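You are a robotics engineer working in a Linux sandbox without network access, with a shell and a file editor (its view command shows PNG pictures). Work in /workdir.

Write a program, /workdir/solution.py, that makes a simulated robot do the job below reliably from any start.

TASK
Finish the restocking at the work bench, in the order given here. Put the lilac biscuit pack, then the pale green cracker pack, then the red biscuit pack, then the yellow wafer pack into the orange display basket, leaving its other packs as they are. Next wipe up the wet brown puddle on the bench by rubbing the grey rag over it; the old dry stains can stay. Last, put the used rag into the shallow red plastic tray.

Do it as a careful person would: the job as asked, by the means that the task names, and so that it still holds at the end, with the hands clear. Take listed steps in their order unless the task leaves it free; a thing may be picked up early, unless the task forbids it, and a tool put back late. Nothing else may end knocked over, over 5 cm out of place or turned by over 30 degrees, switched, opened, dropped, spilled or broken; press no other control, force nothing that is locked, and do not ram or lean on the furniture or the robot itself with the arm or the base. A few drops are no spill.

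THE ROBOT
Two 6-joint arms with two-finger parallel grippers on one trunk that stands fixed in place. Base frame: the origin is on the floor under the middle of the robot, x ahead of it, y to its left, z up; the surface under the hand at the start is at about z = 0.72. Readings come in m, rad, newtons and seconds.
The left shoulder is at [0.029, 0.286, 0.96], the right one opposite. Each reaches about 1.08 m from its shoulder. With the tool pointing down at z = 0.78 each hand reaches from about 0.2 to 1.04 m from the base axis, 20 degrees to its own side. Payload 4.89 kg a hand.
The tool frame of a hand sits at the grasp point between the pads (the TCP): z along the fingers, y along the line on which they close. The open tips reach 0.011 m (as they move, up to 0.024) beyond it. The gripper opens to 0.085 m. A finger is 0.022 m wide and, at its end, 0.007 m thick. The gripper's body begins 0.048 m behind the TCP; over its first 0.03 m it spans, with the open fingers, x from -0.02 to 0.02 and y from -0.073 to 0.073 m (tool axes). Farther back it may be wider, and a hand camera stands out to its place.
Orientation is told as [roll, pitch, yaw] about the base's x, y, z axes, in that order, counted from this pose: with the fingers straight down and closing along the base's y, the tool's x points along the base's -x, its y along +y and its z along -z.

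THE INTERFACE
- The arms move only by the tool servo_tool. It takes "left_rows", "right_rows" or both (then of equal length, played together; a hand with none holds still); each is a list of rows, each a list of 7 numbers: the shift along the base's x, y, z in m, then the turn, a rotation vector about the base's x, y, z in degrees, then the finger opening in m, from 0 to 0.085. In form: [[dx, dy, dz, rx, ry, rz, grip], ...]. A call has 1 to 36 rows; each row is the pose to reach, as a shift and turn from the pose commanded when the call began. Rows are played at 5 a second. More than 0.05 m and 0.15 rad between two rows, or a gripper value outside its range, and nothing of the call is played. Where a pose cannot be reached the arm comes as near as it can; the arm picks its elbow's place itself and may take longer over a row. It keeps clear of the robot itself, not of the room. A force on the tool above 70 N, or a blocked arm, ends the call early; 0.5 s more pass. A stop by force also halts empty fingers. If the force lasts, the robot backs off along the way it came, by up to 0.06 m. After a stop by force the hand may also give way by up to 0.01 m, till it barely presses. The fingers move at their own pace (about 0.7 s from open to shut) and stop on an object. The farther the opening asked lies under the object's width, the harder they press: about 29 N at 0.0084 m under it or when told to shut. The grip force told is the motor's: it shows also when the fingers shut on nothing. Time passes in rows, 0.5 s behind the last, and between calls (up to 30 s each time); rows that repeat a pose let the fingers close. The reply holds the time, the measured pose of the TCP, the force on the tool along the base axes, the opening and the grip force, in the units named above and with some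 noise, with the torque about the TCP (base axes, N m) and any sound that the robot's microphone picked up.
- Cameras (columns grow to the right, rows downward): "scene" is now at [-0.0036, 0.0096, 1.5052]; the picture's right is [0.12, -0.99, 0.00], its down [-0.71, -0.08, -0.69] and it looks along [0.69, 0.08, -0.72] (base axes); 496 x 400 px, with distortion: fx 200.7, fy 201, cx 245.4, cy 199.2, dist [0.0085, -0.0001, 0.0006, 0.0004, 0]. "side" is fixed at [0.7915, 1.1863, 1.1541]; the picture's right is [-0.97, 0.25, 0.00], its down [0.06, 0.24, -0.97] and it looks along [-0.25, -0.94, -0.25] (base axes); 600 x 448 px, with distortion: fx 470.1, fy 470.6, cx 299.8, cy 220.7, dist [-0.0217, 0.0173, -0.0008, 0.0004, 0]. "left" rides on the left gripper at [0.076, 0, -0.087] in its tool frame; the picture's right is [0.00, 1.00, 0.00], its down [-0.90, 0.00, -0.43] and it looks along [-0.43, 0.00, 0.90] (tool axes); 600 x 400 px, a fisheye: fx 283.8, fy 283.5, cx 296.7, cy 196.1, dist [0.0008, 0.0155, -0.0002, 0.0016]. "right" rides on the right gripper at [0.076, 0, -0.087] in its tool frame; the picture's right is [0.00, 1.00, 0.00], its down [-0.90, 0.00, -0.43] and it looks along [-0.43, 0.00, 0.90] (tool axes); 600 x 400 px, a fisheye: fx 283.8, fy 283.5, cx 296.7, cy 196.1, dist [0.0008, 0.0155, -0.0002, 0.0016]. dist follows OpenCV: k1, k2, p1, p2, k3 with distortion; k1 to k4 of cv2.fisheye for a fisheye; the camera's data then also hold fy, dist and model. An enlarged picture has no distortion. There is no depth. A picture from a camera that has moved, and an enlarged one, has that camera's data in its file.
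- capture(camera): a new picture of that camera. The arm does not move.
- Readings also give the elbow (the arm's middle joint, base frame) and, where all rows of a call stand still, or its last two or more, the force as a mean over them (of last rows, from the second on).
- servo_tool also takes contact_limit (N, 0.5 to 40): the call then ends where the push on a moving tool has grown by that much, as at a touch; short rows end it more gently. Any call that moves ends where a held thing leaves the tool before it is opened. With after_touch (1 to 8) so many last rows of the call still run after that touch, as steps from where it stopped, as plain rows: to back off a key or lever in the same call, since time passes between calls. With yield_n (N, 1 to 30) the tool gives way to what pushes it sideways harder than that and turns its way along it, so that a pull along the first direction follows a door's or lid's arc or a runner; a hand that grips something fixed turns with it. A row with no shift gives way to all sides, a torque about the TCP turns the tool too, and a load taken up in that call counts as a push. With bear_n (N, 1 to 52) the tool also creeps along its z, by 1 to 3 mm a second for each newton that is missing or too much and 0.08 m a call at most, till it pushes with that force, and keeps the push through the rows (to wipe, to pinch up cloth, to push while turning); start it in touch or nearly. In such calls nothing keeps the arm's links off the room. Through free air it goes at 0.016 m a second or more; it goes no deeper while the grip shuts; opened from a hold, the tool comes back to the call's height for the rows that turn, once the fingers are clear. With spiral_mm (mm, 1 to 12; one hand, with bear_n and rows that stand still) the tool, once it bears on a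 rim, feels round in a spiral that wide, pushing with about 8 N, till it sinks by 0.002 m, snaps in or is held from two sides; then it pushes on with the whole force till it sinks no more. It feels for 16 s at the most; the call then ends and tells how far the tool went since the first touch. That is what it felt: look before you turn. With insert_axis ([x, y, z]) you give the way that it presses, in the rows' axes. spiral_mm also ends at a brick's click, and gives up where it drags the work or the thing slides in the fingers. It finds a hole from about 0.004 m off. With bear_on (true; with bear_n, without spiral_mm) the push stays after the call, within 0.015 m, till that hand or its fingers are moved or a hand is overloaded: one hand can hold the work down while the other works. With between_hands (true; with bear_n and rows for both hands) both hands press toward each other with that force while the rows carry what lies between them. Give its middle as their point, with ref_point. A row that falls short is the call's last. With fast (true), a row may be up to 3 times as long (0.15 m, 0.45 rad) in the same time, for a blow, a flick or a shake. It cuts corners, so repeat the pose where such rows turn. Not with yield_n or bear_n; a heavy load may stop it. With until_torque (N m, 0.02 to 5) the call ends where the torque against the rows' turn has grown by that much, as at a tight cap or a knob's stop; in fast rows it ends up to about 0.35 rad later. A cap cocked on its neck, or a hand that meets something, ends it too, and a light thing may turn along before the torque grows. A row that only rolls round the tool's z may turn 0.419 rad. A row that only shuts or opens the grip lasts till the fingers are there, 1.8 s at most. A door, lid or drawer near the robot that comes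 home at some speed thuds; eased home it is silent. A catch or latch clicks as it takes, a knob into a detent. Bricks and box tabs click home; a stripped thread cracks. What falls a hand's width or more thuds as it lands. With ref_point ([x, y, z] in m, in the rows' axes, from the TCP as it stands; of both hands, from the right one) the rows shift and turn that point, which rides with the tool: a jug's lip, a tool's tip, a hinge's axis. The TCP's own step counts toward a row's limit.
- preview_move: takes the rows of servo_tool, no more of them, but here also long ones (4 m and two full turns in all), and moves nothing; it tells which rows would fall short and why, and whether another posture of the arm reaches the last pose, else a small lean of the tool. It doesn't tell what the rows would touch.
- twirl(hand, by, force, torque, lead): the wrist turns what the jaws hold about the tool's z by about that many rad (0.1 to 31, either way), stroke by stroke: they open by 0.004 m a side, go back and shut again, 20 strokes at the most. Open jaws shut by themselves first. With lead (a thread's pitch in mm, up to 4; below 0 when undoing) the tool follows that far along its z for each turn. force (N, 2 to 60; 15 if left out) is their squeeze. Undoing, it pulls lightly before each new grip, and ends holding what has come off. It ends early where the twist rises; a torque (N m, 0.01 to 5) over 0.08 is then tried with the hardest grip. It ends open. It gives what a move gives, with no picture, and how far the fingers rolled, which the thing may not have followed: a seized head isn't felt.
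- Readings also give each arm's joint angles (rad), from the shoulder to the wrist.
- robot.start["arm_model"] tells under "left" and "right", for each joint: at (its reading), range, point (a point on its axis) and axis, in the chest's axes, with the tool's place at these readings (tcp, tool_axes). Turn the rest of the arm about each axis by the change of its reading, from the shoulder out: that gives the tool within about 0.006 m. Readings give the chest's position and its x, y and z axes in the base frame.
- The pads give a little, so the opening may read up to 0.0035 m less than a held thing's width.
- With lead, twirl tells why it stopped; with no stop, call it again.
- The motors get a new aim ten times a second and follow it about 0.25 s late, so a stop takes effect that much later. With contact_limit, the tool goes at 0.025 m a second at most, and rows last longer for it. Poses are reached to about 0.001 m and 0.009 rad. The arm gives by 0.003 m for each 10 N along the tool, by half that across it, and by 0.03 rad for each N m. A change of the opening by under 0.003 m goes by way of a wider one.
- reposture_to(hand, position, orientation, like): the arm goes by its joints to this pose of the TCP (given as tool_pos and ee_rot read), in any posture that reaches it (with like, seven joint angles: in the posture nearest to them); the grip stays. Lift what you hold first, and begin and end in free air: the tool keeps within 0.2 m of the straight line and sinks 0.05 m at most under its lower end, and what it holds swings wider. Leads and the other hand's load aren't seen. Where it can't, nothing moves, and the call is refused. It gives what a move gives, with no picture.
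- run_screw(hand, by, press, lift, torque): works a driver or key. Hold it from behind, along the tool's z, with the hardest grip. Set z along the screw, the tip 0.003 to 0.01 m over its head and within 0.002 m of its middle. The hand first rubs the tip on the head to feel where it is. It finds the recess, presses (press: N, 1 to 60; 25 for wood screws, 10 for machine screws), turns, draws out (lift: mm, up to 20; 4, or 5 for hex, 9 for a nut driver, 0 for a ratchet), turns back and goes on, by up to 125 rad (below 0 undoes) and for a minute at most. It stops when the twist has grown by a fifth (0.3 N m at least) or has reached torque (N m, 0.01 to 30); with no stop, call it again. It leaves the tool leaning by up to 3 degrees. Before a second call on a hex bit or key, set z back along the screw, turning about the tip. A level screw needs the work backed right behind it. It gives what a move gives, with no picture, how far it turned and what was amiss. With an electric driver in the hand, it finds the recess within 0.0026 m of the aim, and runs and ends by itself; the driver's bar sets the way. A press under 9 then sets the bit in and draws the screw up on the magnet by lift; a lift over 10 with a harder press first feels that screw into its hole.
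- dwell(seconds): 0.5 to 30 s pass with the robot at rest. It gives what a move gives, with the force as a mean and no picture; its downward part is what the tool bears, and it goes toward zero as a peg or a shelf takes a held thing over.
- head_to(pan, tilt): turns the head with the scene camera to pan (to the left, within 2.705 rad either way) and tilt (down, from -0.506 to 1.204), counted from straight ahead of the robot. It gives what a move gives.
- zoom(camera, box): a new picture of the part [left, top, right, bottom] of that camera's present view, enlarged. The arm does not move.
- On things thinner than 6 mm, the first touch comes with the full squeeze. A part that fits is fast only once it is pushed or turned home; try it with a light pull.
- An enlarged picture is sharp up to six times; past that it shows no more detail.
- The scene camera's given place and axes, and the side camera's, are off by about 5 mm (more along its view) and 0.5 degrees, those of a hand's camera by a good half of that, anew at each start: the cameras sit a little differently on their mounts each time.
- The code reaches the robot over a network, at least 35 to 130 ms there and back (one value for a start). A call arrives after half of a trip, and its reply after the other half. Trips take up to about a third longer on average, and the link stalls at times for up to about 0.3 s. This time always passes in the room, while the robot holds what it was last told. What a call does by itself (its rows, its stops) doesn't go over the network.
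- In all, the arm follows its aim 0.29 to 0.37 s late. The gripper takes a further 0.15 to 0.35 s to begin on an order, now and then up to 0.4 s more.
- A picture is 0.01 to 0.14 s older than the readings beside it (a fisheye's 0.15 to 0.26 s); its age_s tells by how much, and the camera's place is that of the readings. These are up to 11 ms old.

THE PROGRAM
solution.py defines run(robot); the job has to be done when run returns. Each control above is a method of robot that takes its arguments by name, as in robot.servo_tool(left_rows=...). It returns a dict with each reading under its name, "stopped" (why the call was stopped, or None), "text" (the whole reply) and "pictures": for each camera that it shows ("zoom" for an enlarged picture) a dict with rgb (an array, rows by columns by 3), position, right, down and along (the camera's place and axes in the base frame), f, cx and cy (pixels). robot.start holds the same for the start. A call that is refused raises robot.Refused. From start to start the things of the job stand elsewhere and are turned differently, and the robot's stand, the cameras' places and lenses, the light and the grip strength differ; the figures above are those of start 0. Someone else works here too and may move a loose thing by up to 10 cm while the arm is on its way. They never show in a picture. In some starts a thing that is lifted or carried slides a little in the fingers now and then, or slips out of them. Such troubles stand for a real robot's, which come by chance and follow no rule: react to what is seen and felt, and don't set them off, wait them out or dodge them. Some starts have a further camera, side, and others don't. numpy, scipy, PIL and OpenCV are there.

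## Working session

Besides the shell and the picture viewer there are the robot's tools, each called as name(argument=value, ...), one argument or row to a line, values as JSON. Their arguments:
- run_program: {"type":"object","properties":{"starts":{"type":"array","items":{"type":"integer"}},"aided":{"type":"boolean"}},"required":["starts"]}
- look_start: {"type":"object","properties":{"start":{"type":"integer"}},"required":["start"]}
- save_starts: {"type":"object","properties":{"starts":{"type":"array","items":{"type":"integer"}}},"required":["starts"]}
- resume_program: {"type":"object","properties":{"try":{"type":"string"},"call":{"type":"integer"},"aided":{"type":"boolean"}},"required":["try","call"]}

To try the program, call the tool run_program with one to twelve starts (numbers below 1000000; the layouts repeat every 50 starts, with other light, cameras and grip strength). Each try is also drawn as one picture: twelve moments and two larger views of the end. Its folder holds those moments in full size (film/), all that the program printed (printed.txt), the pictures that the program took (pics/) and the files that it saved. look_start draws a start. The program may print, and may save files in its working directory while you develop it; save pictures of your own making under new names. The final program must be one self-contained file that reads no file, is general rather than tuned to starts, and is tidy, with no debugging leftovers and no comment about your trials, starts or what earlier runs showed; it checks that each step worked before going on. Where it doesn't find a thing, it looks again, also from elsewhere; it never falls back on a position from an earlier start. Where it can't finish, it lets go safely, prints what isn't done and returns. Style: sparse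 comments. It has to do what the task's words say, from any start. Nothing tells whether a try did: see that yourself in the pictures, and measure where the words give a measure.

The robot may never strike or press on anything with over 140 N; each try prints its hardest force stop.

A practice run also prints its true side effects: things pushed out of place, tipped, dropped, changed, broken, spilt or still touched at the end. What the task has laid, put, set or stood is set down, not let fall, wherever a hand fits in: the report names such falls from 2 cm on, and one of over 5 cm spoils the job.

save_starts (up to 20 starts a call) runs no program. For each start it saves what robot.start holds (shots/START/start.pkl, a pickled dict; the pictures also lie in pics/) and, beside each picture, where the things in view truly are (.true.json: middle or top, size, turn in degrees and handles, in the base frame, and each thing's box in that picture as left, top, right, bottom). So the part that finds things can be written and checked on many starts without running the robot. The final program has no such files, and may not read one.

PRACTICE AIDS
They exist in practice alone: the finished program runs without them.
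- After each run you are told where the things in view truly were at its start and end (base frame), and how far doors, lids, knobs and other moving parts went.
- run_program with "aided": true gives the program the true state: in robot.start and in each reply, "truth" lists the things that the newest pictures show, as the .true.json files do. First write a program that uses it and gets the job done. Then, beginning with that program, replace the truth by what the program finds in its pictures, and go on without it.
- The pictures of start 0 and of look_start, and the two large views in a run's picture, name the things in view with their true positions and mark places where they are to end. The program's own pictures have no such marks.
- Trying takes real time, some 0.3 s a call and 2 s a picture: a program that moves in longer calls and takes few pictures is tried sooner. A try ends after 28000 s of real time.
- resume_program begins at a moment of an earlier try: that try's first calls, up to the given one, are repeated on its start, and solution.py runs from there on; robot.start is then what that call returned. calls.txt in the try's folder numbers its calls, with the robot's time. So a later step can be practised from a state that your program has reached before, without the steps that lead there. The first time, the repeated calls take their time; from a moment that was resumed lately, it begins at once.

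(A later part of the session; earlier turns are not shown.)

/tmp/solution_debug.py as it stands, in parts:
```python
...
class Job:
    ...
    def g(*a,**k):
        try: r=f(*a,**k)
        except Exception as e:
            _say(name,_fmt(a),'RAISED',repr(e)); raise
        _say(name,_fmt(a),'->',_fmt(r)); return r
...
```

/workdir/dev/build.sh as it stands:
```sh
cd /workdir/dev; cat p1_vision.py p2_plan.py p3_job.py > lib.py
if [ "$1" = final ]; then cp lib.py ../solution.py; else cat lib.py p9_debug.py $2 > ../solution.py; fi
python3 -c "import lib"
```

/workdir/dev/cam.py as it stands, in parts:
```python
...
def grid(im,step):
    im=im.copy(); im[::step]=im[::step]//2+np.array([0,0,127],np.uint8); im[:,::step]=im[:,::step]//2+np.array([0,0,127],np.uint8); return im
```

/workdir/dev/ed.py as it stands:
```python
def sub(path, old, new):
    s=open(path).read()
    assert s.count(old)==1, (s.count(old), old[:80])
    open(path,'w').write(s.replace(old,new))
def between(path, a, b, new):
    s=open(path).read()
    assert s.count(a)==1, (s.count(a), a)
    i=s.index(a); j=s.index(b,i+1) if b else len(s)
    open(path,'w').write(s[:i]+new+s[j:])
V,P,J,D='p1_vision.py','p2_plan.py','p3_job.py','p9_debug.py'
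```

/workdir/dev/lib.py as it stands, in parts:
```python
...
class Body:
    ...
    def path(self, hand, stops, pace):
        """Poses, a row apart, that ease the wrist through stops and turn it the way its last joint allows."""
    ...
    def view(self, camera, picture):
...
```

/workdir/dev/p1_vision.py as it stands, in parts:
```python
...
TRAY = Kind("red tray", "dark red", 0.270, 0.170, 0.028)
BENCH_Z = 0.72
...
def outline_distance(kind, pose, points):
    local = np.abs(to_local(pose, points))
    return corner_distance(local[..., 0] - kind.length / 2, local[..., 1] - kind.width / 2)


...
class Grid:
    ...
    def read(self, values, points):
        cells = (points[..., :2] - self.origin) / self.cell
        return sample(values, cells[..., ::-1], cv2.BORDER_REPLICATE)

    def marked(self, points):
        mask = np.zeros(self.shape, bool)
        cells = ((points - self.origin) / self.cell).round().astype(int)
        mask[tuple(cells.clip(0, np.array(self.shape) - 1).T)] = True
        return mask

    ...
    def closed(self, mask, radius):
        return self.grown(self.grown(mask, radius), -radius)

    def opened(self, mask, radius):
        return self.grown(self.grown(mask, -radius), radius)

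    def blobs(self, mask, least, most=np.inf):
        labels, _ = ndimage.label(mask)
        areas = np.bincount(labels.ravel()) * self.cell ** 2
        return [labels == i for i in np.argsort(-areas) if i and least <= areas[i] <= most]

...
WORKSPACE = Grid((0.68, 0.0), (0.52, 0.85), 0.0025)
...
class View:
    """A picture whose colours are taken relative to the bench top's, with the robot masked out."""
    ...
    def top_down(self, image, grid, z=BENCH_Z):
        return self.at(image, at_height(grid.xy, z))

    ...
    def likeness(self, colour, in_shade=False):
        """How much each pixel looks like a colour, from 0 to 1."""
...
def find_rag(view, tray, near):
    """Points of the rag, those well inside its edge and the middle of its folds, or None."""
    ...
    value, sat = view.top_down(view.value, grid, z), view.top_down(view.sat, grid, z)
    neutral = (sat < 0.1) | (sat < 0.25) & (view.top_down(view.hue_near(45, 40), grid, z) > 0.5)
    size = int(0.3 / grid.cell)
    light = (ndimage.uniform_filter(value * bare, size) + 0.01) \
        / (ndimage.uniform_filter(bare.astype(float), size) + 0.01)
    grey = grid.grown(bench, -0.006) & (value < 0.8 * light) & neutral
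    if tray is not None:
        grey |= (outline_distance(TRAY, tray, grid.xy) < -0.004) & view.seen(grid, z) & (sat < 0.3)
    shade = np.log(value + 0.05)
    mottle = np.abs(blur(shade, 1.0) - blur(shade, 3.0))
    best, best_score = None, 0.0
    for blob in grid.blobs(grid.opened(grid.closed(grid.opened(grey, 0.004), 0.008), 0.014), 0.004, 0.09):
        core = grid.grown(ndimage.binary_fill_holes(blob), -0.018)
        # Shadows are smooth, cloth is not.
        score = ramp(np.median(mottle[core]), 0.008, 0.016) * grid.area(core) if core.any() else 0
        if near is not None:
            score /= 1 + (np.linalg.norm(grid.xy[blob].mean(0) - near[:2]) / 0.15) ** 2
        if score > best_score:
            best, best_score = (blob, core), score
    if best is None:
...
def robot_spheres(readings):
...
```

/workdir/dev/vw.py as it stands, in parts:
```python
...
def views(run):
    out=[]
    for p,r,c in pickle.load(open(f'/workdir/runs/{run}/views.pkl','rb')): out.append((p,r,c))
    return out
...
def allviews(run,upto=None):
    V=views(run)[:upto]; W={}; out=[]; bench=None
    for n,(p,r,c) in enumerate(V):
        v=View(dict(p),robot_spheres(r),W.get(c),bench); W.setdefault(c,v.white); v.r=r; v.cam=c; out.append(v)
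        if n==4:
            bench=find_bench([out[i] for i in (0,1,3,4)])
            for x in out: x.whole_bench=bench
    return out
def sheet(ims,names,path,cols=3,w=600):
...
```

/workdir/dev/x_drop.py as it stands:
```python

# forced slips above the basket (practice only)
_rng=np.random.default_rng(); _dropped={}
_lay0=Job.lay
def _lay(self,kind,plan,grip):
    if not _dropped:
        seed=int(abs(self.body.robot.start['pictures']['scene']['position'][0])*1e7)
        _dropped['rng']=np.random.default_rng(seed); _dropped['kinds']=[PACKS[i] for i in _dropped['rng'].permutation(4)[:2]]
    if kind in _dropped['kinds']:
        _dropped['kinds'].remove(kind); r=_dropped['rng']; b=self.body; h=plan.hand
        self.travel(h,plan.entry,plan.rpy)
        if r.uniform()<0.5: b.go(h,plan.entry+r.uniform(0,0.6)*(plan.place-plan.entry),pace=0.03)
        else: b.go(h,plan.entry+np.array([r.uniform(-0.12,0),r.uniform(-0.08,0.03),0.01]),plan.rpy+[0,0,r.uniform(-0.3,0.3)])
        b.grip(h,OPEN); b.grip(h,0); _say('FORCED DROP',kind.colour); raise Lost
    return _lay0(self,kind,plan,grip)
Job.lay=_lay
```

View /tmp/v1.png

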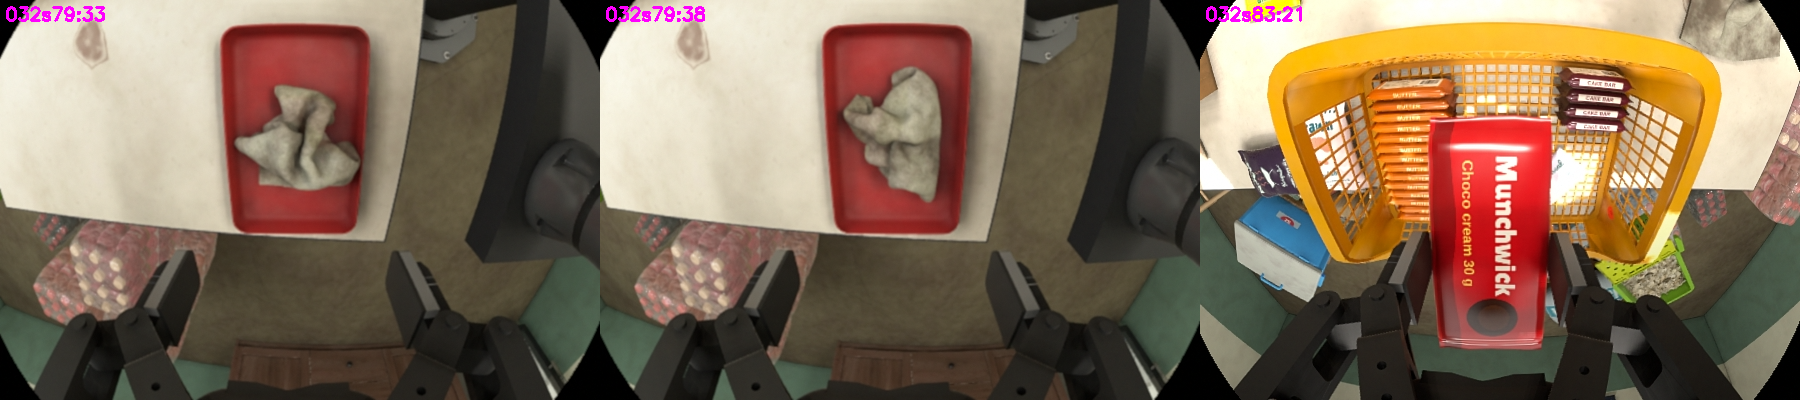

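View /tmp/v.png

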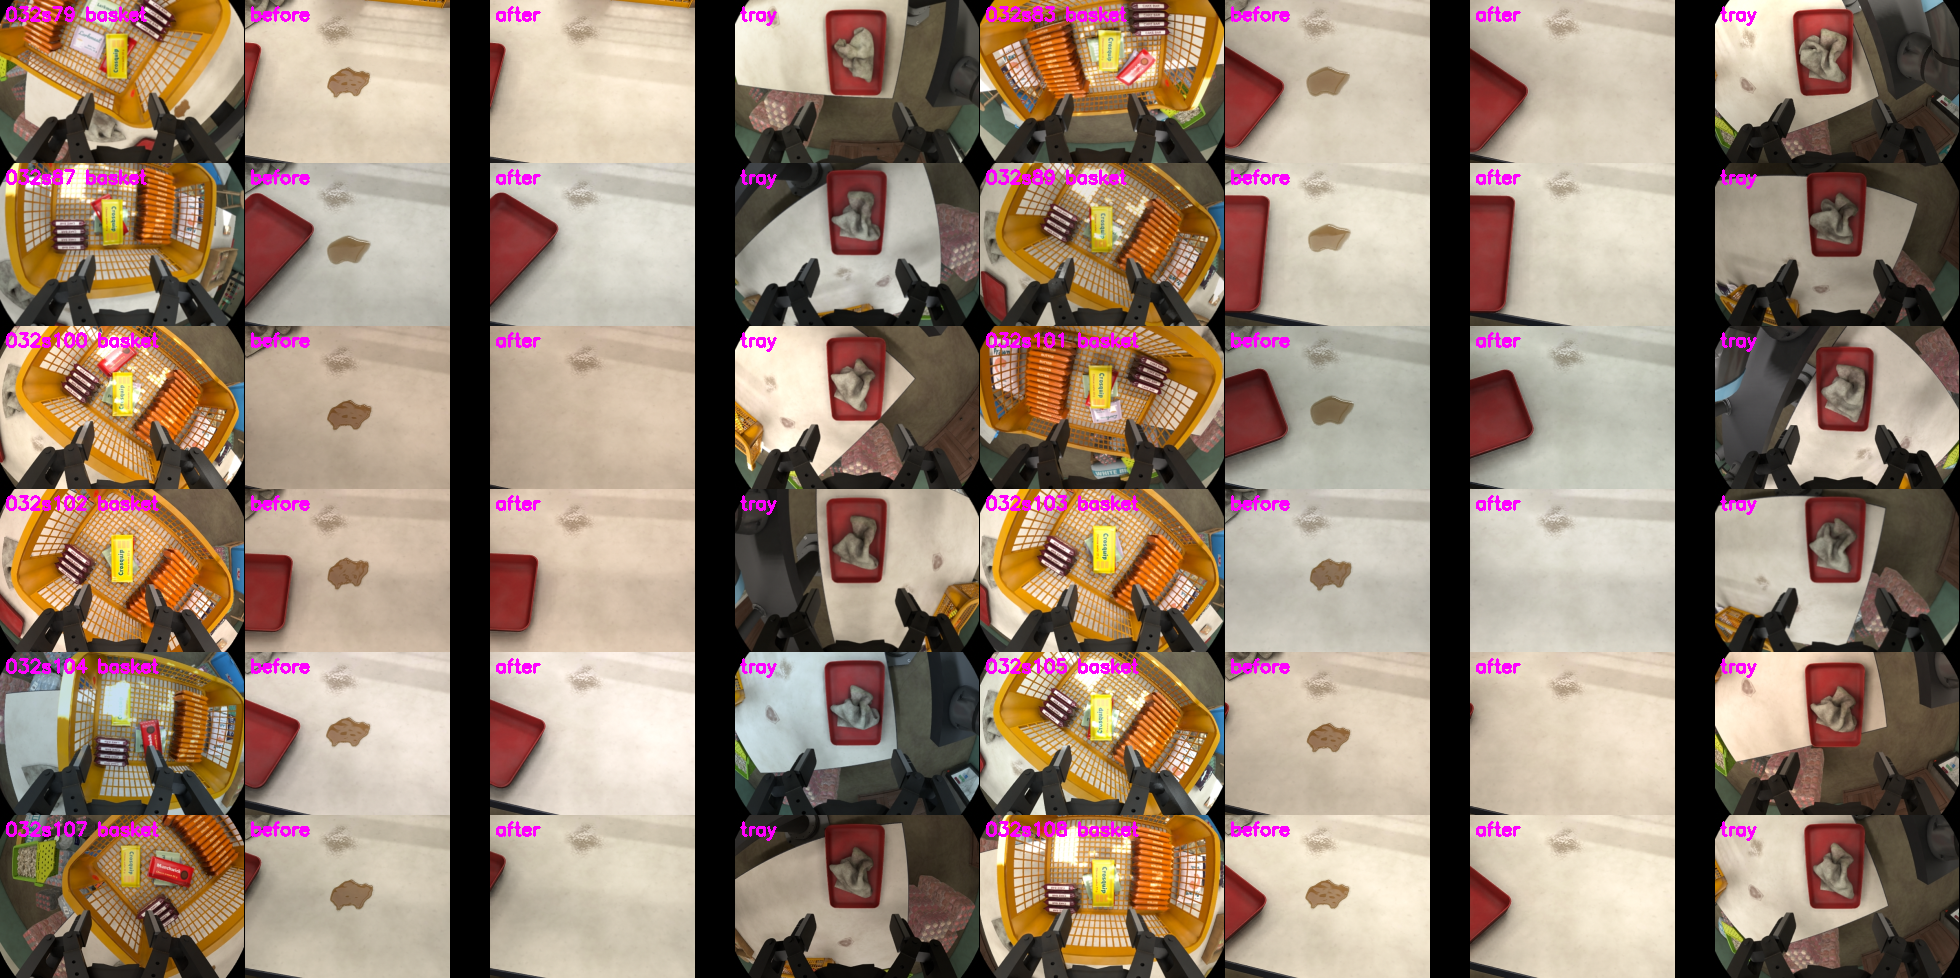

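```bash
cd /workdir/dev && cat > t10.py <<'E'
from vw import *
import glob,re,os
ims=[];names=[];n=0
for d in sorted(glob.glob('/workdir/runs/0*_*')):
    run=d.split('/')[-1]
    if not os.path.exists(d+'/views.pkl') or int(run[:3])<13: continue
    log=open(d+'/log.txt').read()
    ms=re.findall(r'lay_rag \([^\n]*-> None\n(?:[^\n]*\n)?[^\n]*find_rag \(V(\d+),\[([^\]]*)\]',log)
    if not ms: continue
    raw=views(run); V5=allviews(run,5)
    for k,t in ms:
        t=np.array(t.split(),float); p,r,c=raw[int(k)]; v=View(dict(p),robot_spheres(r),V5[0].white,V5[0].whole_bench); g=find_rag(v,t,t); n+=1
        if g is None: print(run,k,None); continue
        a=(outline_distance(TRAY,t,g.points)<0).mean(); b=(outline_distance(TRAY,t,g.core)<-0.005).mean()
        if a<0.97 or b<0.995:
            print(run,k,round(a,3),round(b,3))
            im=np.ascontiguousarray(v.top_down(p['rgb'],WORKSPACE,BENCH_Z+0.012).astype(np.uint8))
            for pts,col in((g.points,(255,0,255)),(g.core,(0,255,0))):
                cs,_=cv2.findContours(WORKSPACE.marked(pts).astype(np.uint8),cv2.RETR_LIST,cv2.CHAIN_APPROX_NONE); cv2.drawContours(im,cs,-1,col,1)
            i,j=((t[:2]-WORKSPACE.origin)/WORKSPACE.cell).astype(int); ims.append(im[max(i-70,0):i+70,j-90:j+90]); names.append(f'{run}:{k} {a:.2f} {b:.2f}')
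print(n); sheet(ims,names,'/tmp/v.png',cols=5,w=380)
E
python3 t10.py
```

```text
015_start16 30 0.767 0.971
015_start24 36 0.822 0.983
016_start28 48 0.839 0.902
017_start26 22 0.938 0.988
020_start60 41 0.814 0.905
026_start66 37 0.66 0.83
032_start104 30 0.932 1.0
032_start79 33 0.927 0.989
98
```

View /tmp/v.png

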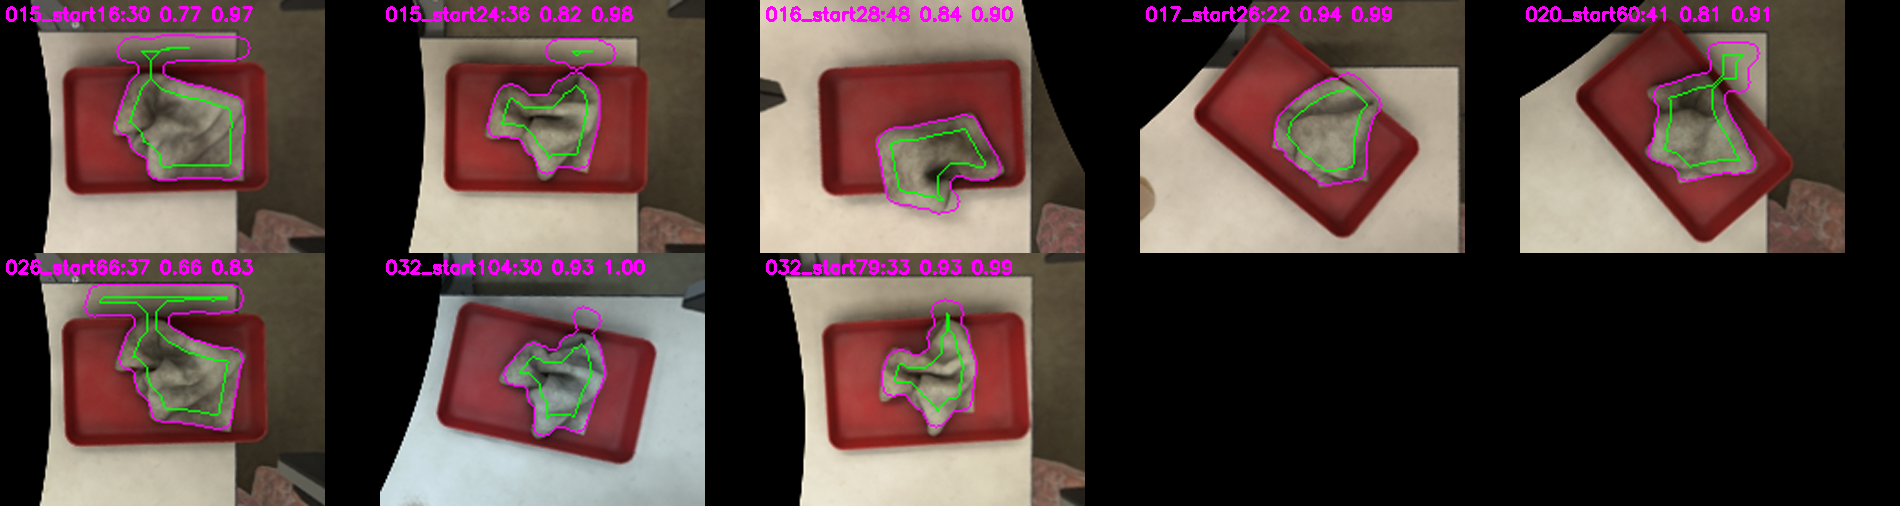

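```bash
cd /workdir/dev && cat > e2.py <<'E'
from ed import *
sub(V,'''    shade = np.log(value + 0.05)
''','''    red = view.top_down(view.likeness(TRAY.colour, in_shade=True), grid, z) > 0.6
    cloth = grid.opened(grid.closed(grid.opened(grey, 0.004), 0.008) & ~red, 0.014)
    shade = np.log(value + 0.05)
''')
sub(V,'''grid.blobs(grid.opened(grid.closed(grid.opened(grey, 0.004), 0.008), 0.014), 0.004, 0.09)''','grid.blobs(cloth, 0.004, 0.09)')
E
python3 e2.py && sh build.sh && (python3 t10.py > /tmp/a.txt 2>&1 & python3 t9.py 032 2>&1 | grep -v clutter > /tmp/b.txt; wait); cat /tmp/a.txt /tmp/b.txt
```

```text
016_start28 48 0.839 0.901
017_start26 22 0.949 0.992
026_start66 37 0.66 0.865
98
032_start102 puddle V0 677 678
032_start103 puddle V22 668 667
032_start104 puddle V22 671 670
032_start107 puddle V0 690 691
032_start108 puddle V0 678 677
032_start79 rag V0 [0.677 0.344] [0.691 0.337]
032_start79 puddle V0 653 652
032_start87 rag V0 [0.7   0.327] [0.69  0.332]
032_start87 yellow V20 [ 0.735 -0.127  0.128] (array([ 0.74 , -0.127,  0.126]), np.float32(0.94116163))
032_start87 yellow V21 [ 0.735 -0.127  0.128] (array([ 0.74 , -0.127,  0.125]), np.float32(0.8149751))
032_start87 rag V27 [0.712 0.341] [0.698 0.343]
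032_start89 puddle V0 592 593
331 checked
```

View /tmp/v.png

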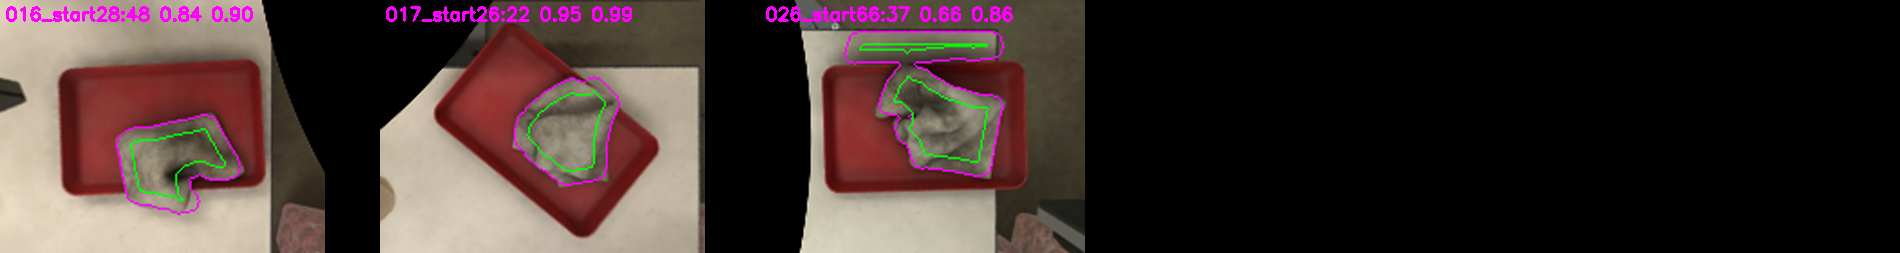

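```bash
cd /workdir/dev && sh build.sh x x_drop.py
```

```text
(no output)
```

run_program(
  starts=[3,8,17,19,22,35],
  aided=true,
)

```text
start 3: the program ran to its end; ended at 388 s after 156 calls; force stops 0; side effects: tea biscuit was dropped, not set down; tea biscuit pack was let fall 21 cm into its place; picture: runs/033_start3/film.png
truly, at the start (base frame, m): tea biscuit pack middle [0.654, -0.05, 0.725], turned 177.0 degrees; orange display basket top [0.96, -0.082, 0.726], turned 90.0 degrees; cracker pack middle [0.49, -0.339, 0.725], turned 61.0 degrees; cream biscuit pack middle [0.429, -0.533, 0.727], turned 44.0 degrees; wafer pack middle [0.693, -0.171, 0.725], turned 131.0 degrees; dust rag middle [0.676, 0.287, 0.733], its own corners [[0.678, 0.264, 0.723], [0.546, 0.292, 0.723], [0.74, 0.419, 0.724], [0.765, 0.186, 0.725]], 62% lying open; red tray top [0.387, 0.376, 0.724], turned 7.0 degrees
truly, at the end (base frame, m): tea biscuit pack middle [0.922, -0.062, 0.731], turned -83.0 degrees; cracker pack middle [0.922, -0.061, 0.742], turned 96.0 degrees; cream biscuit pack middle [0.917, -0.052, 0.754], turned 169.0 degrees; wafer pack middle [0.926, -0.06, 0.765], turned 177.0 degrees; dust rag middle [0.397, 0.382, 0.746], its own corners [[0.403, 0.373, 0.736], [0.33, 0.385, 0.727], [0.399, 0.377, 0.727], [0.443, 0.33, 0.727]], 23% lying open; red tray top [0.387, 0.376, 0.724], turned 7.0 degrees; plastic tray middle [0.387, 0.376, 0.734], turned 7.0 degrees; crisp bag middle [0.675, -0.69, 0.745], turned 94.0 degrees; sponge middle [0.37, -0.82, 0.736], turned 90.0 degrees; cardboard tray middle [0.676, -0.765, 0.759], turned 90.0 degrees

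start 8: the program ran to its end; ended at 666 s after 196 calls; force stops 0; side effects: cracker was dropped, not set down; wafer was dropped, not set down; cracker pack was let fall 21 cm into its place; wafer pack was let fall 18 cm into its place; picture: runs/033_start8/film.png
truly, at the start (base frame, m): tea biscuit pack middle [0.715, 0.13, 0.725], turned -50.0 degrees; orange display basket top [1.01, 0.018, 0.726], turned 90.0 degrees; cracker pack middle [0.374, -0.364, 0.725], turned -86.0 degrees; cream biscuit pack middle [0.466, -0.141, 0.727], turned -81.0 degrees; wafer pack middle [0.651, -0.317, 0.725], turned 176.0 degrees; dust rag middle [0.726, 0.387, 0.733], its own corners [[0.728, 0.364, 0.723], [0.596, 0.393, 0.723], [0.79, 0.52, 0.724], [0.815, 0.287, 0.725]], 62% lying open; red tray top [0.423, 0.396, 0.724], turned -117.0 degrees
truly, at the end (base frame, m): tea biscuit pack middle [0.967, 0.071, 0.731], turned -69.0 degrees; orange display basket top [1.01, 0.018, 0.726], turned 90.0 degrees; cracker pack middle [1.039, 0.081, 0.731], turned 104.0 degrees; cream biscuit pack middle [0.967, 0.071, 0.743], turned 177.0 degrees; wafer pack middle [0.953, 0.012, 0.737], turned 176.0 degrees; dust rag middle [0.427, 0.414, 0.744], its own corners [[0.456, 0.424, 0.727], [0.405, 0.352, 0.727], [0.416, 0.411, 0.727], [0.526, 0.467, 0.729]], 30% lying open; red tray top [0.423, 0.396, 0.724], turned -117.0 degrees; sponge middle [0.42, -0.72, 0.736]; plastic tray middle [0.423, 0.396, 0.734], turned -117.0 degrees; crisp bag middle [0.725, -0.59, 0.745], turned 94.0 degrees; cake bar middle [0.65, -0.75, 0.733], turned 96.0 degrees; cardboard tray middle [0.726, -0.665, 0.759], turned 90.0 degrees
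The pale green cracker pack fell into the basket and could not be taken up again to be set down.
The yellow wafer pack fell into the basket and could not be taken up again to be set down.

start 17: the program ran to its end; ended at 343 s after 147 calls; force stops 0; side effects: tea biscuit was dropped, not set down; cracker was dropped, not set down; tea biscuit pack was let fall 16 cm into its place; cracker pack was let fall 17 cm into its place; picture: runs/033_start17/film.png
truly, at the start (base frame, m): tea biscuit pack middle [0.747, -0.278, 0.725], turned -154.0 degrees; orange display basket top [0.924, 0.011, 0.726], turned 2.0 degrees; cracker pack middle [0.446, -0.215, 0.725], turned 36.0 degrees; cream biscuit pack middle [0.388, -0.395, 0.727], turned 129.0 degrees; wafer pack middle [0.762, -0.424, 0.725], turned 119.0 degrees; dust rag middle [0.726, 0.337, 0.733], its own corners [[0.728, 0.314, 0.723], [0.596, 0.342, 0.723], [0.79, 0.469, 0.724], [0.815, 0.236, 0.725]], 62% lying open; red tray top [0.417, 0.353, 0.724], turned -153.0 degrees; sandwich biscuit pack middle [0.812, 0.114, 0.753], turned 0.0 degrees; sandwich biscuit pack middle [0.814, 0.083, 0.753], turned 0.0 degrees; sandwich biscuit pack middle [0.812, 0.067, 0.753], turned 0.0 degrees; sandwich biscuit pack middle [0.815, 0.099, 0.753], turned 0.0 degrees; sandwich biscuit pack middle [0.813, 0.052, 0.753], turned 0.0 degrees; sandwich biscuit pack middle [0.811, 0.036, 0.753], turned 1.0 degrees
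truly, at the end (base frame, m): tea biscuit pack middle [0.96, -0.042, 0.731], turned -173.0 degrees; cracker pack middle [0.953, 0.058, 0.731], turned 3.0 degrees; cream biscuit pack middle [0.979, -0.047, 0.743], turned 0.0 degrees; wafer pack middle [0.972, -0.046, 0.754], turned -173.0 degrees; dust rag middle [0.422, 0.362, 0.747], its own corners [[0.438, 0.35, 0.732], [0.369, 0.344, 0.727], [0.44, 0.357, 0.726], [0.494, 0.333, 0.728]], 24% lying open; red tray top [0.417, 0.353, 0.724], turned -153.0 degrees; sponge middle [0.42, -0.77, 0.736]; plastic tray middle [0.417, 0.353, 0.734], turned -153.0 degrees; crisp bag middle [0.725, -0.64, 0.745], turned 94.0 degrees; cardboard tray middle [0.726, -0.715, 0.759], turned 90.0 degrees

start 19: the program ran to its end; ended at 402 s after 158 calls; force stops 0; side effects: cream was dropped, not set down; wafer was dropped, not set down; cream biscuit pack was let fall 14 cm into its place; wafer pack was let fall 19 cm into its place; picture: runs/033_start19/film.png
truly, at the start (base frame, m): tea biscuit pack middle [0.615, 0.055, 0.725], turned 16.0 degrees; orange display basket top [0.91, 0.018, 0.726], turned 90.0 degrees; cracker pack middle [0.353, -0.352, 0.725], turned -49.0 degrees; cream biscuit pack middle [0.458, -0.118, 0.727], turned -155.0 degrees; wafer pack middle [0.493, -0.38, 0.725], turned 14.0 degrees; dust rag middle [0.626, 0.387, 0.733], its own corners [[0.628, 0.364, 0.723], [0.496, 0.392, 0.723], [0.69, 0.519, 0.724], [0.715, 0.286, 0.725]], 62% lying open; red tray top [0.324, 0.369, 0.724], turned 90.0 degrees
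truly, at the end (base frame, m): tea biscuit pack middle [0.961, 0.118, 0.731], turned 142.0 degrees; cracker pack middle [0.902, 0.053, 0.731], turned -39.0 degrees; cream biscuit pack middle [0.9, 0.048, 0.743], turned -169.0 degrees; wafer pack middle [0.958, 0.123, 0.741], turned 5.0 degrees; dust rag middle [0.32, 0.383, 0.747], its own corners [[0.343, 0.396, 0.743], [0.272, 0.348, 0.726], [0.332, 0.387, 0.727], [0.393, 0.463, 0.73]], 29% lying open; red tray top [0.324, 0.369, 0.724], turned 90.0 degrees; crisp bag middle [0.625, -0.59, 0.745], turned 94.0 degrees; cardboard tray middle [0.626, -0.665, 0.759], turned 90.0 degrees; cake bar middle [0.55, -0.75, 0.733], turned 96.0 degrees; sponge middle [0.32, -0.72, 0.736], turned 90.0 degrees; plastic tray middle [0.324, 0.369, 0.734], turned 90.0 degrees; sandwich biscuit pack middle [0.7, -0.745, 0.731], turned 94.0 degrees

start 22: the program ran to its end; ended at 574 s after 205 calls; force stops 0; side effects: wafer was dropped, not set down; wafer pack was let fall 17 cm into its place; picture: runs/033_start22/film.png
truly, at the start (base frame, m): tea biscuit pack middle [0.548, -0.041, 0.725], turned -57.0 degrees; orange display basket top [0.96, -0.032, 0.726], turned 90.0 degrees; cracker pack middle [0.385, -0.425, 0.725], turned 74.0 degrees; cream biscuit pack middle [0.377, -0.026, 0.727], turned 99.0 degrees; wafer pack middle [0.531, -0.376, 0.725], turned -99.0 degrees; dust rag middle [0.676, 0.337, 0.733], its own corners [[0.678, 0.314, 0.723], [0.546, 0.342, 0.723], [0.74, 0.469, 0.724], [0.765, 0.236, 0.725]], 62% lying open; red tray top [0.393, 0.428, 0.724], turned 78.0 degrees
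truly, at the end (base frame, m): tea biscuit pack middle [0.938, 0.0, 0.731], turned -49.0 degrees; cracker pack middle [0.926, 0.0, 0.742], turned 126.0 degrees; cream biscuit pack middle [0.997, 0.067, 0.732], turned 140.0 degrees; wafer pack middle [0.94, 0.007, 0.752], turned 38.0 degrees; dust rag middle [0.399, 0.436, 0.748], its own corners [[0.394, 0.444, 0.744], [0.425, 0.403, 0.727], [0.405, 0.436, 0.736], [0.361, 0.493, 0.727]], 25% lying open; red tray top [0.393, 0.428, 0.724], turned 78.0 degrees; plastic tray middle [0.393, 0.428, 0.734], turned 78.0 degrees; crisp bag middle [0.675, -0.64, 0.745], turned 94.0 degrees; sponge middle [0.37, -0.77, 0.736], turned 90.0 degrees; cardboard tray middle [0.676, -0.715, 0.759], turned 90.0 degrees; cake bar middle [0.6, -0.8, 0.733], turned 96.0 degrees

start 35: the program ran to its end; ended at 561 s after 202 calls; force stops 0; side effects: wafer was dropped, not set down; wafer pack was let fall 18 cm into its place; picture: runs/033_start35/film.png
truly, at the start (base frame, m): tea biscuit pack middle [0.609, 0.09, 0.725], turned 63.0 degrees; orange display basket top [0.945, -0.001, 0.726], turned 179.0 degrees; cracker pack middle [0.348, -0.437, 0.725], turned -158.0 degrees; cream biscuit pack middle [0.46, -0.416, 0.727], turned -73.0 degrees; wafer pack middle [0.541, -0.069, 0.725], turned -50.0 degrees; dust rag middle [0.676, 0.337, 0.733], its own corners [[0.678, 0.314, 0.723], [0.546, 0.342, 0.723], [0.74, 0.469, 0.724], [0.765, 0.236, 0.725]], 62% lying open; red tray top [0.368, 0.366, 0.724], turned 43.0 degrees
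truly, at the end (base frame, m): tea biscuit pack middle [0.916, 0.054, 0.731], turned -180.0 degrees; orange display basket top [0.945, -0.001, 0.726], turned 179.0 degrees; cracker pack middle [0.939, -0.048, 0.731], turned 13.0 degrees; cream biscuit pack middle [0.91, 0.049, 0.743], turned -57.0 degrees; wafer pack middle [0.821, 0.037, 0.74], turned 102.0 degrees; dust rag middle [0.378, 0.369, 0.745], its own corners [[0.395, 0.352, 0.736], [0.315, 0.363, 0.727], [0.396, 0.354, 0.726], [0.463, 0.354, 0.728]], 27% lying open; red tray top [0.368, 0.366, 0.724], turned 43.0 degrees; crisp bag middle [0.675, -0.64, 0.745], turned 94.0 degrees; sponge middle [0.37, -0.77, 0.736], turned 90.0 degrees; plastic tray middle [0.368, 0.366, 0.734], turned 43.0 degrees; cardboard tray middle [0.676, -0.715, 0.759], turned 90.0 degrees; cake bar middle [0.6, -0.8, 0.733], turned 96.0 degrees
```

```bash
cd /workdir/dev && sh build.sh; for s in 8 22 35; do echo == $s; grep -E "FORCED|slide_pack|locate|pick \(|lay \(|lower|plan_slide|leant|cpu" ../runs/033_start$s/log.txt | cut -c1-150; done
```

```text
== 8
  37.7 pick (.,lilac,Plan(left lean10 sh-0 spot[0.022 0.048 0.269] rpy[-0.141 0.217 1.818] place[0.960 0.045 0.752] clr17 sc8)) -> None
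  46.6 pick (.,lilac,Plan(left lean11 sh14 spot[0.029 0.033 0.517] rpy[-0.186 0.167 2.055] place[0.967 0.061 0.754] clr18 sc5)) -> None
  49.7 plan_slide (.,left,lilac,arr(417, 681)) -> (left,[0.765 0.068 0.758],[0.161 -0.234 -0.668],[-0.016 0.000 0.000],0.0200,0.0338)
  49.7 plan_slide (.,right,lilac,arr(417, 681)) -> (right,[0.765 0.068 0.758],[0.138 -0.250 -0.678],[-0.016 -0.000 0.000],0.0200,0.0338)
  91.2 slide_pack (.,lilac) -> True
 114.1 pick (.,lilac,Plan(left lean-13 sh-1 spot[0.023 0.051 -2.798] rpy[0.092 -0.242 -1.244] place[0.957 0.046 0.750] clr16 sc6)) -> (-0.2279,-0.0003
 122.8 lower (.,left,Plan(left lean-13 sh-1 spot[0.023 0.051 -2.798] rpy[0.092 -0.242 -1.244] place[0.957 0.046 0.750] clr16 sc6)) -> 0.0002
 127.5 lay (.,lilac,Plan(left lean-13 sh-1 spot[0.023 0.051 -2.798] rpy[0.092 -0.242 -1.244] place[0.957 0.046 0.750] clr16 sc6),(-0.2279,-0.0003)) ->
 147.0 pick (.,green,Plan(left lean12 sh3 spot[0.024 0.046 0.275] rpy[-0.138 0.229 1.821] place[0.962 0.049 0.763] clr21 sc4)) -> (0.2107,0.0040)
 158.3 FORCED DROP green
 174.0 locate (.,green) -> ([1.040 0.084 1.815],0.7260,0.6236,1.5308)
 174.0 plan_slide (.,left,green,arr(417, 681)) -> (left,[1.019 0.110 0.764],[-0.144 0.427 2.207],[-0.070 -0.010 0.000],-0.0076,-0.0362)
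 174.0 plan_slide (.,right,green,arr(417, 681)) -> (right,[1.023 0.048 0.764],[-0.500 -0.600 1.264],[-0.085 -0.029 0.000],-0.1110,-0.3651)
 174.0 slide_pack (.,green) -> False
 211.0 locate (.,green) -> ([1.040 0.084 1.810],0.7260,0.6613,1.6036)
 211.0 plan_slide (.,left,green,arr(417, 681)) -> (left,[1.011 0.099 0.763],[-0.458 0.107 0.962],[-0.068 -0.020 0.000],-0.0077,-0.0352)
 211.0 plan_slide (.,right,green,arr(417, 681)) -> (right,[1.024 0.048 0.764],[-0.500 0.600 2.862],[-0.083 -0.014 0.000],-0.1101,-0.3629)
 211.0 slide_pack (.,green) -> False
 246.8 locate (.,green) -> ([1.040 0.084 1.815],0.7260,0.6371,1.6175)
 246.8 plan_slide (.,left,green,arr(417, 681)) -> (left,[1.014 0.106 0.764],[0.073 0.462 2.536],[-0.079 -0.022 0.000],-0.0081,-0.0343)
 246.8 plan_slide (.,right,green,arr(417, 681)) -> (right,[1.024 0.049 0.764],[-0.500 -0.600 1.268],[-0.080 -0.036 0.000],-0.1121,-0.3701)
 246.8 slide_pack (.,green) -> False
 283.7 pick (.,red,Plan(left lean8 sh13 spot[0.023 0.052 2.215] rpy[0.149 0.138 -2.471] place[0.944 0.036 0.764] clr15 sc2)) -> (0.1392,0.0119)
 294.1 lower (.,left,Plan(left lean8 sh13 spot[0.023 0.052 2.215] rpy[0.149 0.138 -2.471] place[0.944 0.036 0.764] clr15 sc2)) -> -0.0026
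 298.5 lay (.,red,Plan(left lean8 sh13 spot[0.023 0.052 2.215] rpy[0.149 0.138 -2.471] place[0.944 0.036 0.764] clr15 sc2),(0.1392,0.0119)) -> True
 316.4 pick (.,yellow,Plan(left lean15 sh0 spot[0.021 0.050 1.908] rpy[0.073 0.256 -2.780] place[0.955 0.041 0.776] clr22 sc1)) -> (0.2648,-0.0011)
 326.6 FORCED DROP yellow
 344.4 locate (.,yellow) -> ([0.941 -0.016 -0.025],0.7454,0.5663,1.3869)
 344.4 plan_slide (.,left,yellow,arr(417, 681)) -> (left,[0.946 -0.012 0.782],[-0.118 0.340 2.445],[0.008 0.051 0.000],0.0048,0.0192)
 344.4 plan_slide (.,right,yellow,arr(417, 681)) -> (right,[0.929 -0.009 0.780],[-0.459 -0.105 2.601],[0.006 0.040 0.000],0.0058,0.0178)
 394.1 slide_pack (.,yellow) -> True
 433.4 pick (.,yellow,Plan(left lean21 sh-12 spot[0.023 0.053 1.897] rpy[0.027 0.365 -2.804] place[0.964 0.045 0.775] clr20 sc-26)) -> None
 436.1 plan_slide (.,left,yellow,arr(417, 681)) -> (left,[0.951 0.049 0.775],[-0.262 -0.052 1.194],[0.006 0.007 0.000],0.0058,0.0138)
 436.1 plan_slide (.,right,yellow,arr(417, 681)) -> (right,[0.947 0.038 0.776],[-0.016 0.409 -2.365],[0.005 -0.025 0.000],0.0045,0.0091)
 469.9 slide_pack (.,yellow) -> True
 473.8 plan_slide (.,left,yellow,arr(417, 681)) -> (left,[0.960 0.003 0.768],[0.310 -0.201 -1.393],[0.000 -0.000 0.000],0.0048,0.0031)
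 473.8 plan_slide (.,right,yellow,arr(417, 681)) -> (right,[0.963 0.006 0.768],[-0.354 0.229 2.212],[-0.001 -0.006 0.000],0.0039,-0.0009)
 473.8 slide_pack (.,yellow) -> False
 510.2 locate (.,yellow) -> ([0.954 0.012 3.064],0.7342,0.9312,2.1960)
 510.2 plan_slide (.,left,yellow,arr(417, 681)) -> (left,[0.967 0.008 0.771],[0.267 -0.282 -1.097],[-0.000 -0.001 0.000],0.0061,0.0055)
 510.2 plan_slide (.,right,yellow,arr(417, 681)) -> (right,[0.966 0.009 0.771],[0.269 0.331 -2.155],[0.005 -0.005 0.000],0.0044,0.0016)
 510.2 slide_pack (.,yellow) -> False
 548.2 locate (.,yellow) -> ([0.954 0.014 3.069],0.7342,0.9570,2.1665)
 548.2 plan_slide (.,left,yellow,arr(417, 681)) -> (left,[0.966 0.009 0.770],[0.342 0.163 -2.492],[-0.002 -0.002 0.000],0.0058,0.0052)
 548.2 plan_slide (.,right,yellow,arr(417, 681)) -> (right,[0.966 0.007 0.771],[0.215 0.355 -2.319],[-0.005 -0.004 0.000],0.0044,-0.0008)
 548.2 slide_pack (.,yellow) -> False
 666.3 cpu 247.99080345000002 todo []
== 22
  45.4 pick (.,lilac,Plan(left lean-12 sh-0 spot[0.036 0.024 -2.438] rpy[0.029 -0.210 -0.871] place[0.934 0.007 0.747] clr17 sc13)) -> (-0.2115,0.0002
  55.1 lower (.,left,Plan(left lean-12 sh-0 spot[0.036 0.024 -2.438] rpy[0.029 -0.210 -0.871] place[0.934 0.007 0.747] clr17 sc13)) -> -0.0016
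  59.8 lay (.,lilac,Plan(left lean-12 sh-0 spot[0.036 0.024 -2.438] rpy[0.029 -0.210 -0.871] place[0.934 0.007 0.747] clr17 sc13),(-0.2115,0.0002)) ->
  76.6 pick (.,green,Plan(left lean-21 sh-7 spot[0.107 -0.033 -2.152] rpy[0.074 -0.273 -0.606] place[0.983 0.081 0.756] clr15 sc8)) -> (-0.3743,-0.006
  88.4 FORCED DROP green
 104.4 locate (.,green) -> ([0.965 0.090 2.919],0.7260,0.9998,2.2979)
 104.4 plan_slide (.,left,green,arr(417, 681)) -> (left,[0.964 0.082 0.764],[-0.123 0.267 2.229],[0.009 -0.011 0.000],0.0171,0.0183)
 104.4 plan_slide (.,right,green,arr(417, 681)) -> (right,[0.933 0.085 0.764],[0.173 -0.413 0.330],[-0.001 -0.004 0.000],0.0002,-0.0052)
 138.6 slide_pack (.,green) -> True
 156.2 locate (.,green) -> ([0.966 0.091 2.909],0.7260,1.0000,2.3185)
 156.2 plan_slide (.,left,green,arr(417, 681)) -> (left,[0.965 0.101 0.764],[0.159 -0.290 -0.037],[-0.008 -0.007 0.000],0.0109,0.0157)
 156.2 plan_slide (.,right,green,arr(417, 681)) -> (right,[0.935 0.084 0.765],[-0.219 0.385 3.091],[-0.008 -0.006 0.000],0.0019,0.0025)
 202.0 slide_pack (.,green) -> True
 205.6 plan_slide (.,left,green,arr(417, 681)) -> (left,[0.962 0.080 0.764],[-0.192 0.192 2.547],[-0.005 -0.004 0.000],0.0167,0.0165)
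 205.6 plan_slide (.,right,green,arr(417, 681)) -> (right,[0.933 0.073 0.764],[-0.313 0.269 2.776],[-0.003 -0.002 0.000],0.0068,0.0094)
 233.0 slide_pack (.,green) -> True
 237.0 plan_slide (.,left,green,arr(417, 681)) -> (left,[0.954 0.082 0.764],[-0.241 0.214 1.599],[-0.011 -0.094 0.000],0.0059,0.0093)
 237.0 plan_slide (.,right,green,arr(417, 681)) -> (right,[0.935 0.067 0.763],[-0.390 0.110 2.474],[-0.014 -0.059 0.000],0.0046,0.0003)
 260.1 slide_pack (.,green) -> True
 277.0 locate (.,green) -> ([0.959 0.084 2.931],0.7260,0.9997,2.3230)
 303.8 pick (.,green,Plan(left lean-15 sh17 spot[0.032 0.033 -2.514] rpy[0.133 -0.227 -0.980] place[0.934 -0.012 0.759] clr17 sc-19)) -> (-0.2607,0.01
 312.8 lower (.,left,Plan(left lean-15 sh17 spot[0.032 0.033 -2.514] rpy[0.133 -0.227 -0.980] place[0.934 -0.012 0.759] clr17 sc-19)) -> 0.0022
 317.0 lay (.,green,Plan(left lean-15 sh17 spot[0.032 0.033 -2.514] rpy[0.133 -0.227 -0.980] place[0.934 -0.012 0.759] clr17 sc-19),(-0.2607,0.0183)) 
 337.2 pick (.,red,Plan(left lean17 sh20 spot[0.099 -0.039 0.879] rpy[-0.086 0.258 2.423] place[0.980 0.082 0.755] clr16 sc9)) -> (0.2924,0.0199)
 347.9 lower (.,left,Plan(left lean17 sh20 spot[0.099 -0.039 0.879] rpy[-0.086 0.258 2.423] place[0.980 0.082 0.755] clr16 sc9)) -> -0.0016
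 352.6 lay (.,red,Plan(left lean17 sh20 spot[0.099 -0.039 0.879] rpy[-0.086 0.258 2.423] place[0.980 0.082 0.755] clr16 sc9),(0.2924,0.0199)) -> True
 370.8 pick (.,yellow,Plan(left lean16 sh16 spot[0.097 -0.041 0.895] rpy[-0.114 0.271 2.433] place[0.983 0.076 0.766] clr21 sc2)) -> (0.2710,0.0158)
 381.9 FORCED DROP yellow
 399.3 locate (.,yellow) -> ([0.927 0.012 3.004],0.7484,0.9987,2.7148)
 418.6 pick (.,yellow,Plan(right lean17 sh-0 spot[0.037 0.024 2.242] rpy[0.000 0.286 -2.478] place[0.933 0.002 0.774] clr21 sc-4)) -> (0.2900,0.0009)
 436.4 lower (.,right,Plan(right lean17 sh-0 spot[0.037 0.024 2.242] rpy[0.000 0.286 -2.478] place[0.933 0.002 0.774] clr21 sc-4)) -> -0.0043
 440.8 lay (.,yellow,Plan(right lean17 sh-0 spot[0.037 0.024 2.242] rpy[0.000 0.286 -2.478] place[0.933 0.002 0.774] clr21 sc-4),(0.2900,0.0009)) -> T
 574.0 cpu 141.51479700500002 todo []
== 35
  40.8 pick (.,lilac,Plan(left lean-6 sh-0 spot[0.027 -0.033 -3.042] rpy[0.002 -0.100 0.087] place[0.916 0.032 0.746] clr22 sc15)) -> (-0.0987,0.0012)
  50.4 FORCED DROP lilac
  63.6 locate (.,lilac) -> ([0.873 -0.007 1.442],0.7260,0.9914,2.4129)
  87.3 pick (.,lilac,Plan(left lean-6 sh0 spot[0.029 -0.054 -3.109] rpy[0.000 -0.106 0.024] place[0.915 0.053 0.746] clr22 sc15)) -> (-0.1051,0.0012)
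  97.5 lower (.,left,Plan(left lean-6 sh0 spot[0.029 -0.054 -3.109] rpy[0.000 -0.106 0.024] place[0.915 0.053 0.746] clr22 sc15)) -> 0.0010
 102.0 lay (.,lilac,Plan(left lean-6 sh0 spot[0.029 -0.054 -3.109] rpy[0.000 -0.106 0.024] place[0.915 0.053 0.746] clr22 sc15),(-0.1051,0.0012)) -> T
 123.1 pick (.,green,Plan(right lean-7 sh-4 spot[0.020 0.044 -2.931] rpy[0.012 -0.122 0.200] place[0.919 -0.046 0.746] clr20 sc14)) -> None
 141.1 pick (.,green,Plan(right lean-7 sh-6 spot[0.016 0.041 -2.982] rpy[0.019 -0.115 0.148] place[0.920 -0.044 0.746] clr18 sc13)) -> (-0.1137,-0.006
 154.3 lower (.,right,Plan(right lean-7 sh-6 spot[0.016 0.041 -2.982] rpy[0.019 -0.115 0.148] place[0.920 -0.044 0.746] clr18 sc13)) -> -0.0010
 158.9 lay (.,green,Plan(right lean-7 sh-6 spot[0.016 0.041 -2.982] rpy[0.019 -0.115 0.148] place[0.920 -0.044 0.746] clr18 sc13),(-0.1137,-0.0060)) -
 182.6 pick (.,red,Plan(left lean4 sh0 spot[0.035 -0.049 -0.947] rpy[-0.007 0.068 2.186] place[0.909 0.049 0.761] clr22 sc9)) -> (0.0744,0.0000)
 193.5 lower (.,left,Plan(left lean4 sh0 spot[0.035 -0.049 -0.947] rpy[-0.007 0.068 2.186] place[0.909 0.049 0.761] clr22 sc9)) -> -0.0012
 198.0 lay (.,red,Plan(left lean4 sh0 spot[0.035 -0.049 -0.947] rpy[-0.007 0.068 2.186] place[0.909 0.049 0.761] clr22 sc9),(0.0744,0.0000)) -> True
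 219.2 pick (.,yellow,Plan(left lean5 sh-0 spot[0.120 -0.035 2.013] rpy[-0.013 0.124 -1.138] place[0.826 0.033 0.751] clr16 sc8)) -> (0.0922,-0.0010)
 228.8 FORCED DROP yellow
 241.7 locate (.,yellow) -> ([0.790 0.012 1.684],0.7260,0.5920,1.6366)
 241.7 plan_slide (.,left,yellow,arr(417, 681)) -> (left,[0.793 0.012 0.762],[0.161 -0.432 -2.622],[0.039 0.004 0.000],0.0172,0.0283)
 241.7 plan_slide (.,right,yellow,arr(417, 681)) -> (right,[0.798 0.016 0.761],[-0.383 0.090 -2.375],[0.038 0.015 0.000],0.0148,0.0286)
 281.9 slide_pack (.,yellow) -> True
 307.4 pick (.,yellow,Plan(right lean-8 sh-27 spot[0.122 -0.039 -1.357] rpy[0.077 -0.131 1.767] place[0.831 0.010 0.751] clr22 sc-0)) -> None
 328.2 pick (.,yellow,Plan(left lean9 sh-21 spot[0.118 -0.033 -1.592] rpy[0.177 0.157 1.571] place[0.830 0.014 0.754] clr22 sc-10)) -> None
 352.0 pick (.,yellow,Plan(left lean-2 sh-26 spot[0.121 -0.033 -1.245] rpy[-0.004 -0.042 1.890] place[0.832 0.007 0.748] clr18 sc0)) -> None
 365.6 pick (.,yellow,Plan(left lean-14 sh25 spot[0.118 -0.036 1.556] rpy[-0.138 -0.242 -1.561] place[0.829 0.015 0.754] clr22 sc-12)) -> None
 401.5 pick (.,yellow,Plan(left lean0 sh27 spot[0.122 -0.036 1.880] rpy[-0.043 0.000 -1.270] place[0.832 0.010 0.749] clr20 sc-0)) -> None
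 414.4 pick (.,yellow,Plan(left lean11 sh21 spot[0.121 -0.031 1.857] rpy[0.003 0.193 -1.292] place[0.830 0.007 0.750] clr18 sc0)) -> None
 446.0 pick (.,yellow,Plan(right lean3 sh21 spot[0.120 -0.033 1.776] rpy[-0.064 0.051 -1.376] place[0.830 0.012 0.750] clr19 sc-1)) -> (0.0493,0.0205)
 459.8 lower (.,right,Plan(right lean3 sh21 spot[0.120 -0.033 1.776] rpy[-0.064 0.051 -1.376] place[0.830 0.012 0.750] clr19 sc-1)) -> 0.0077
 465.2 lay (.,yellow,Plan(right lean3 sh21 spot[0.120 -0.033 1.776] rpy[-0.064 0.051 -1.376] place[0.830 0.012 0.750] clr19 sc-1),(0.0493,0.0205)) -> 
 561.2 cpu 138.879279119 todo []
```

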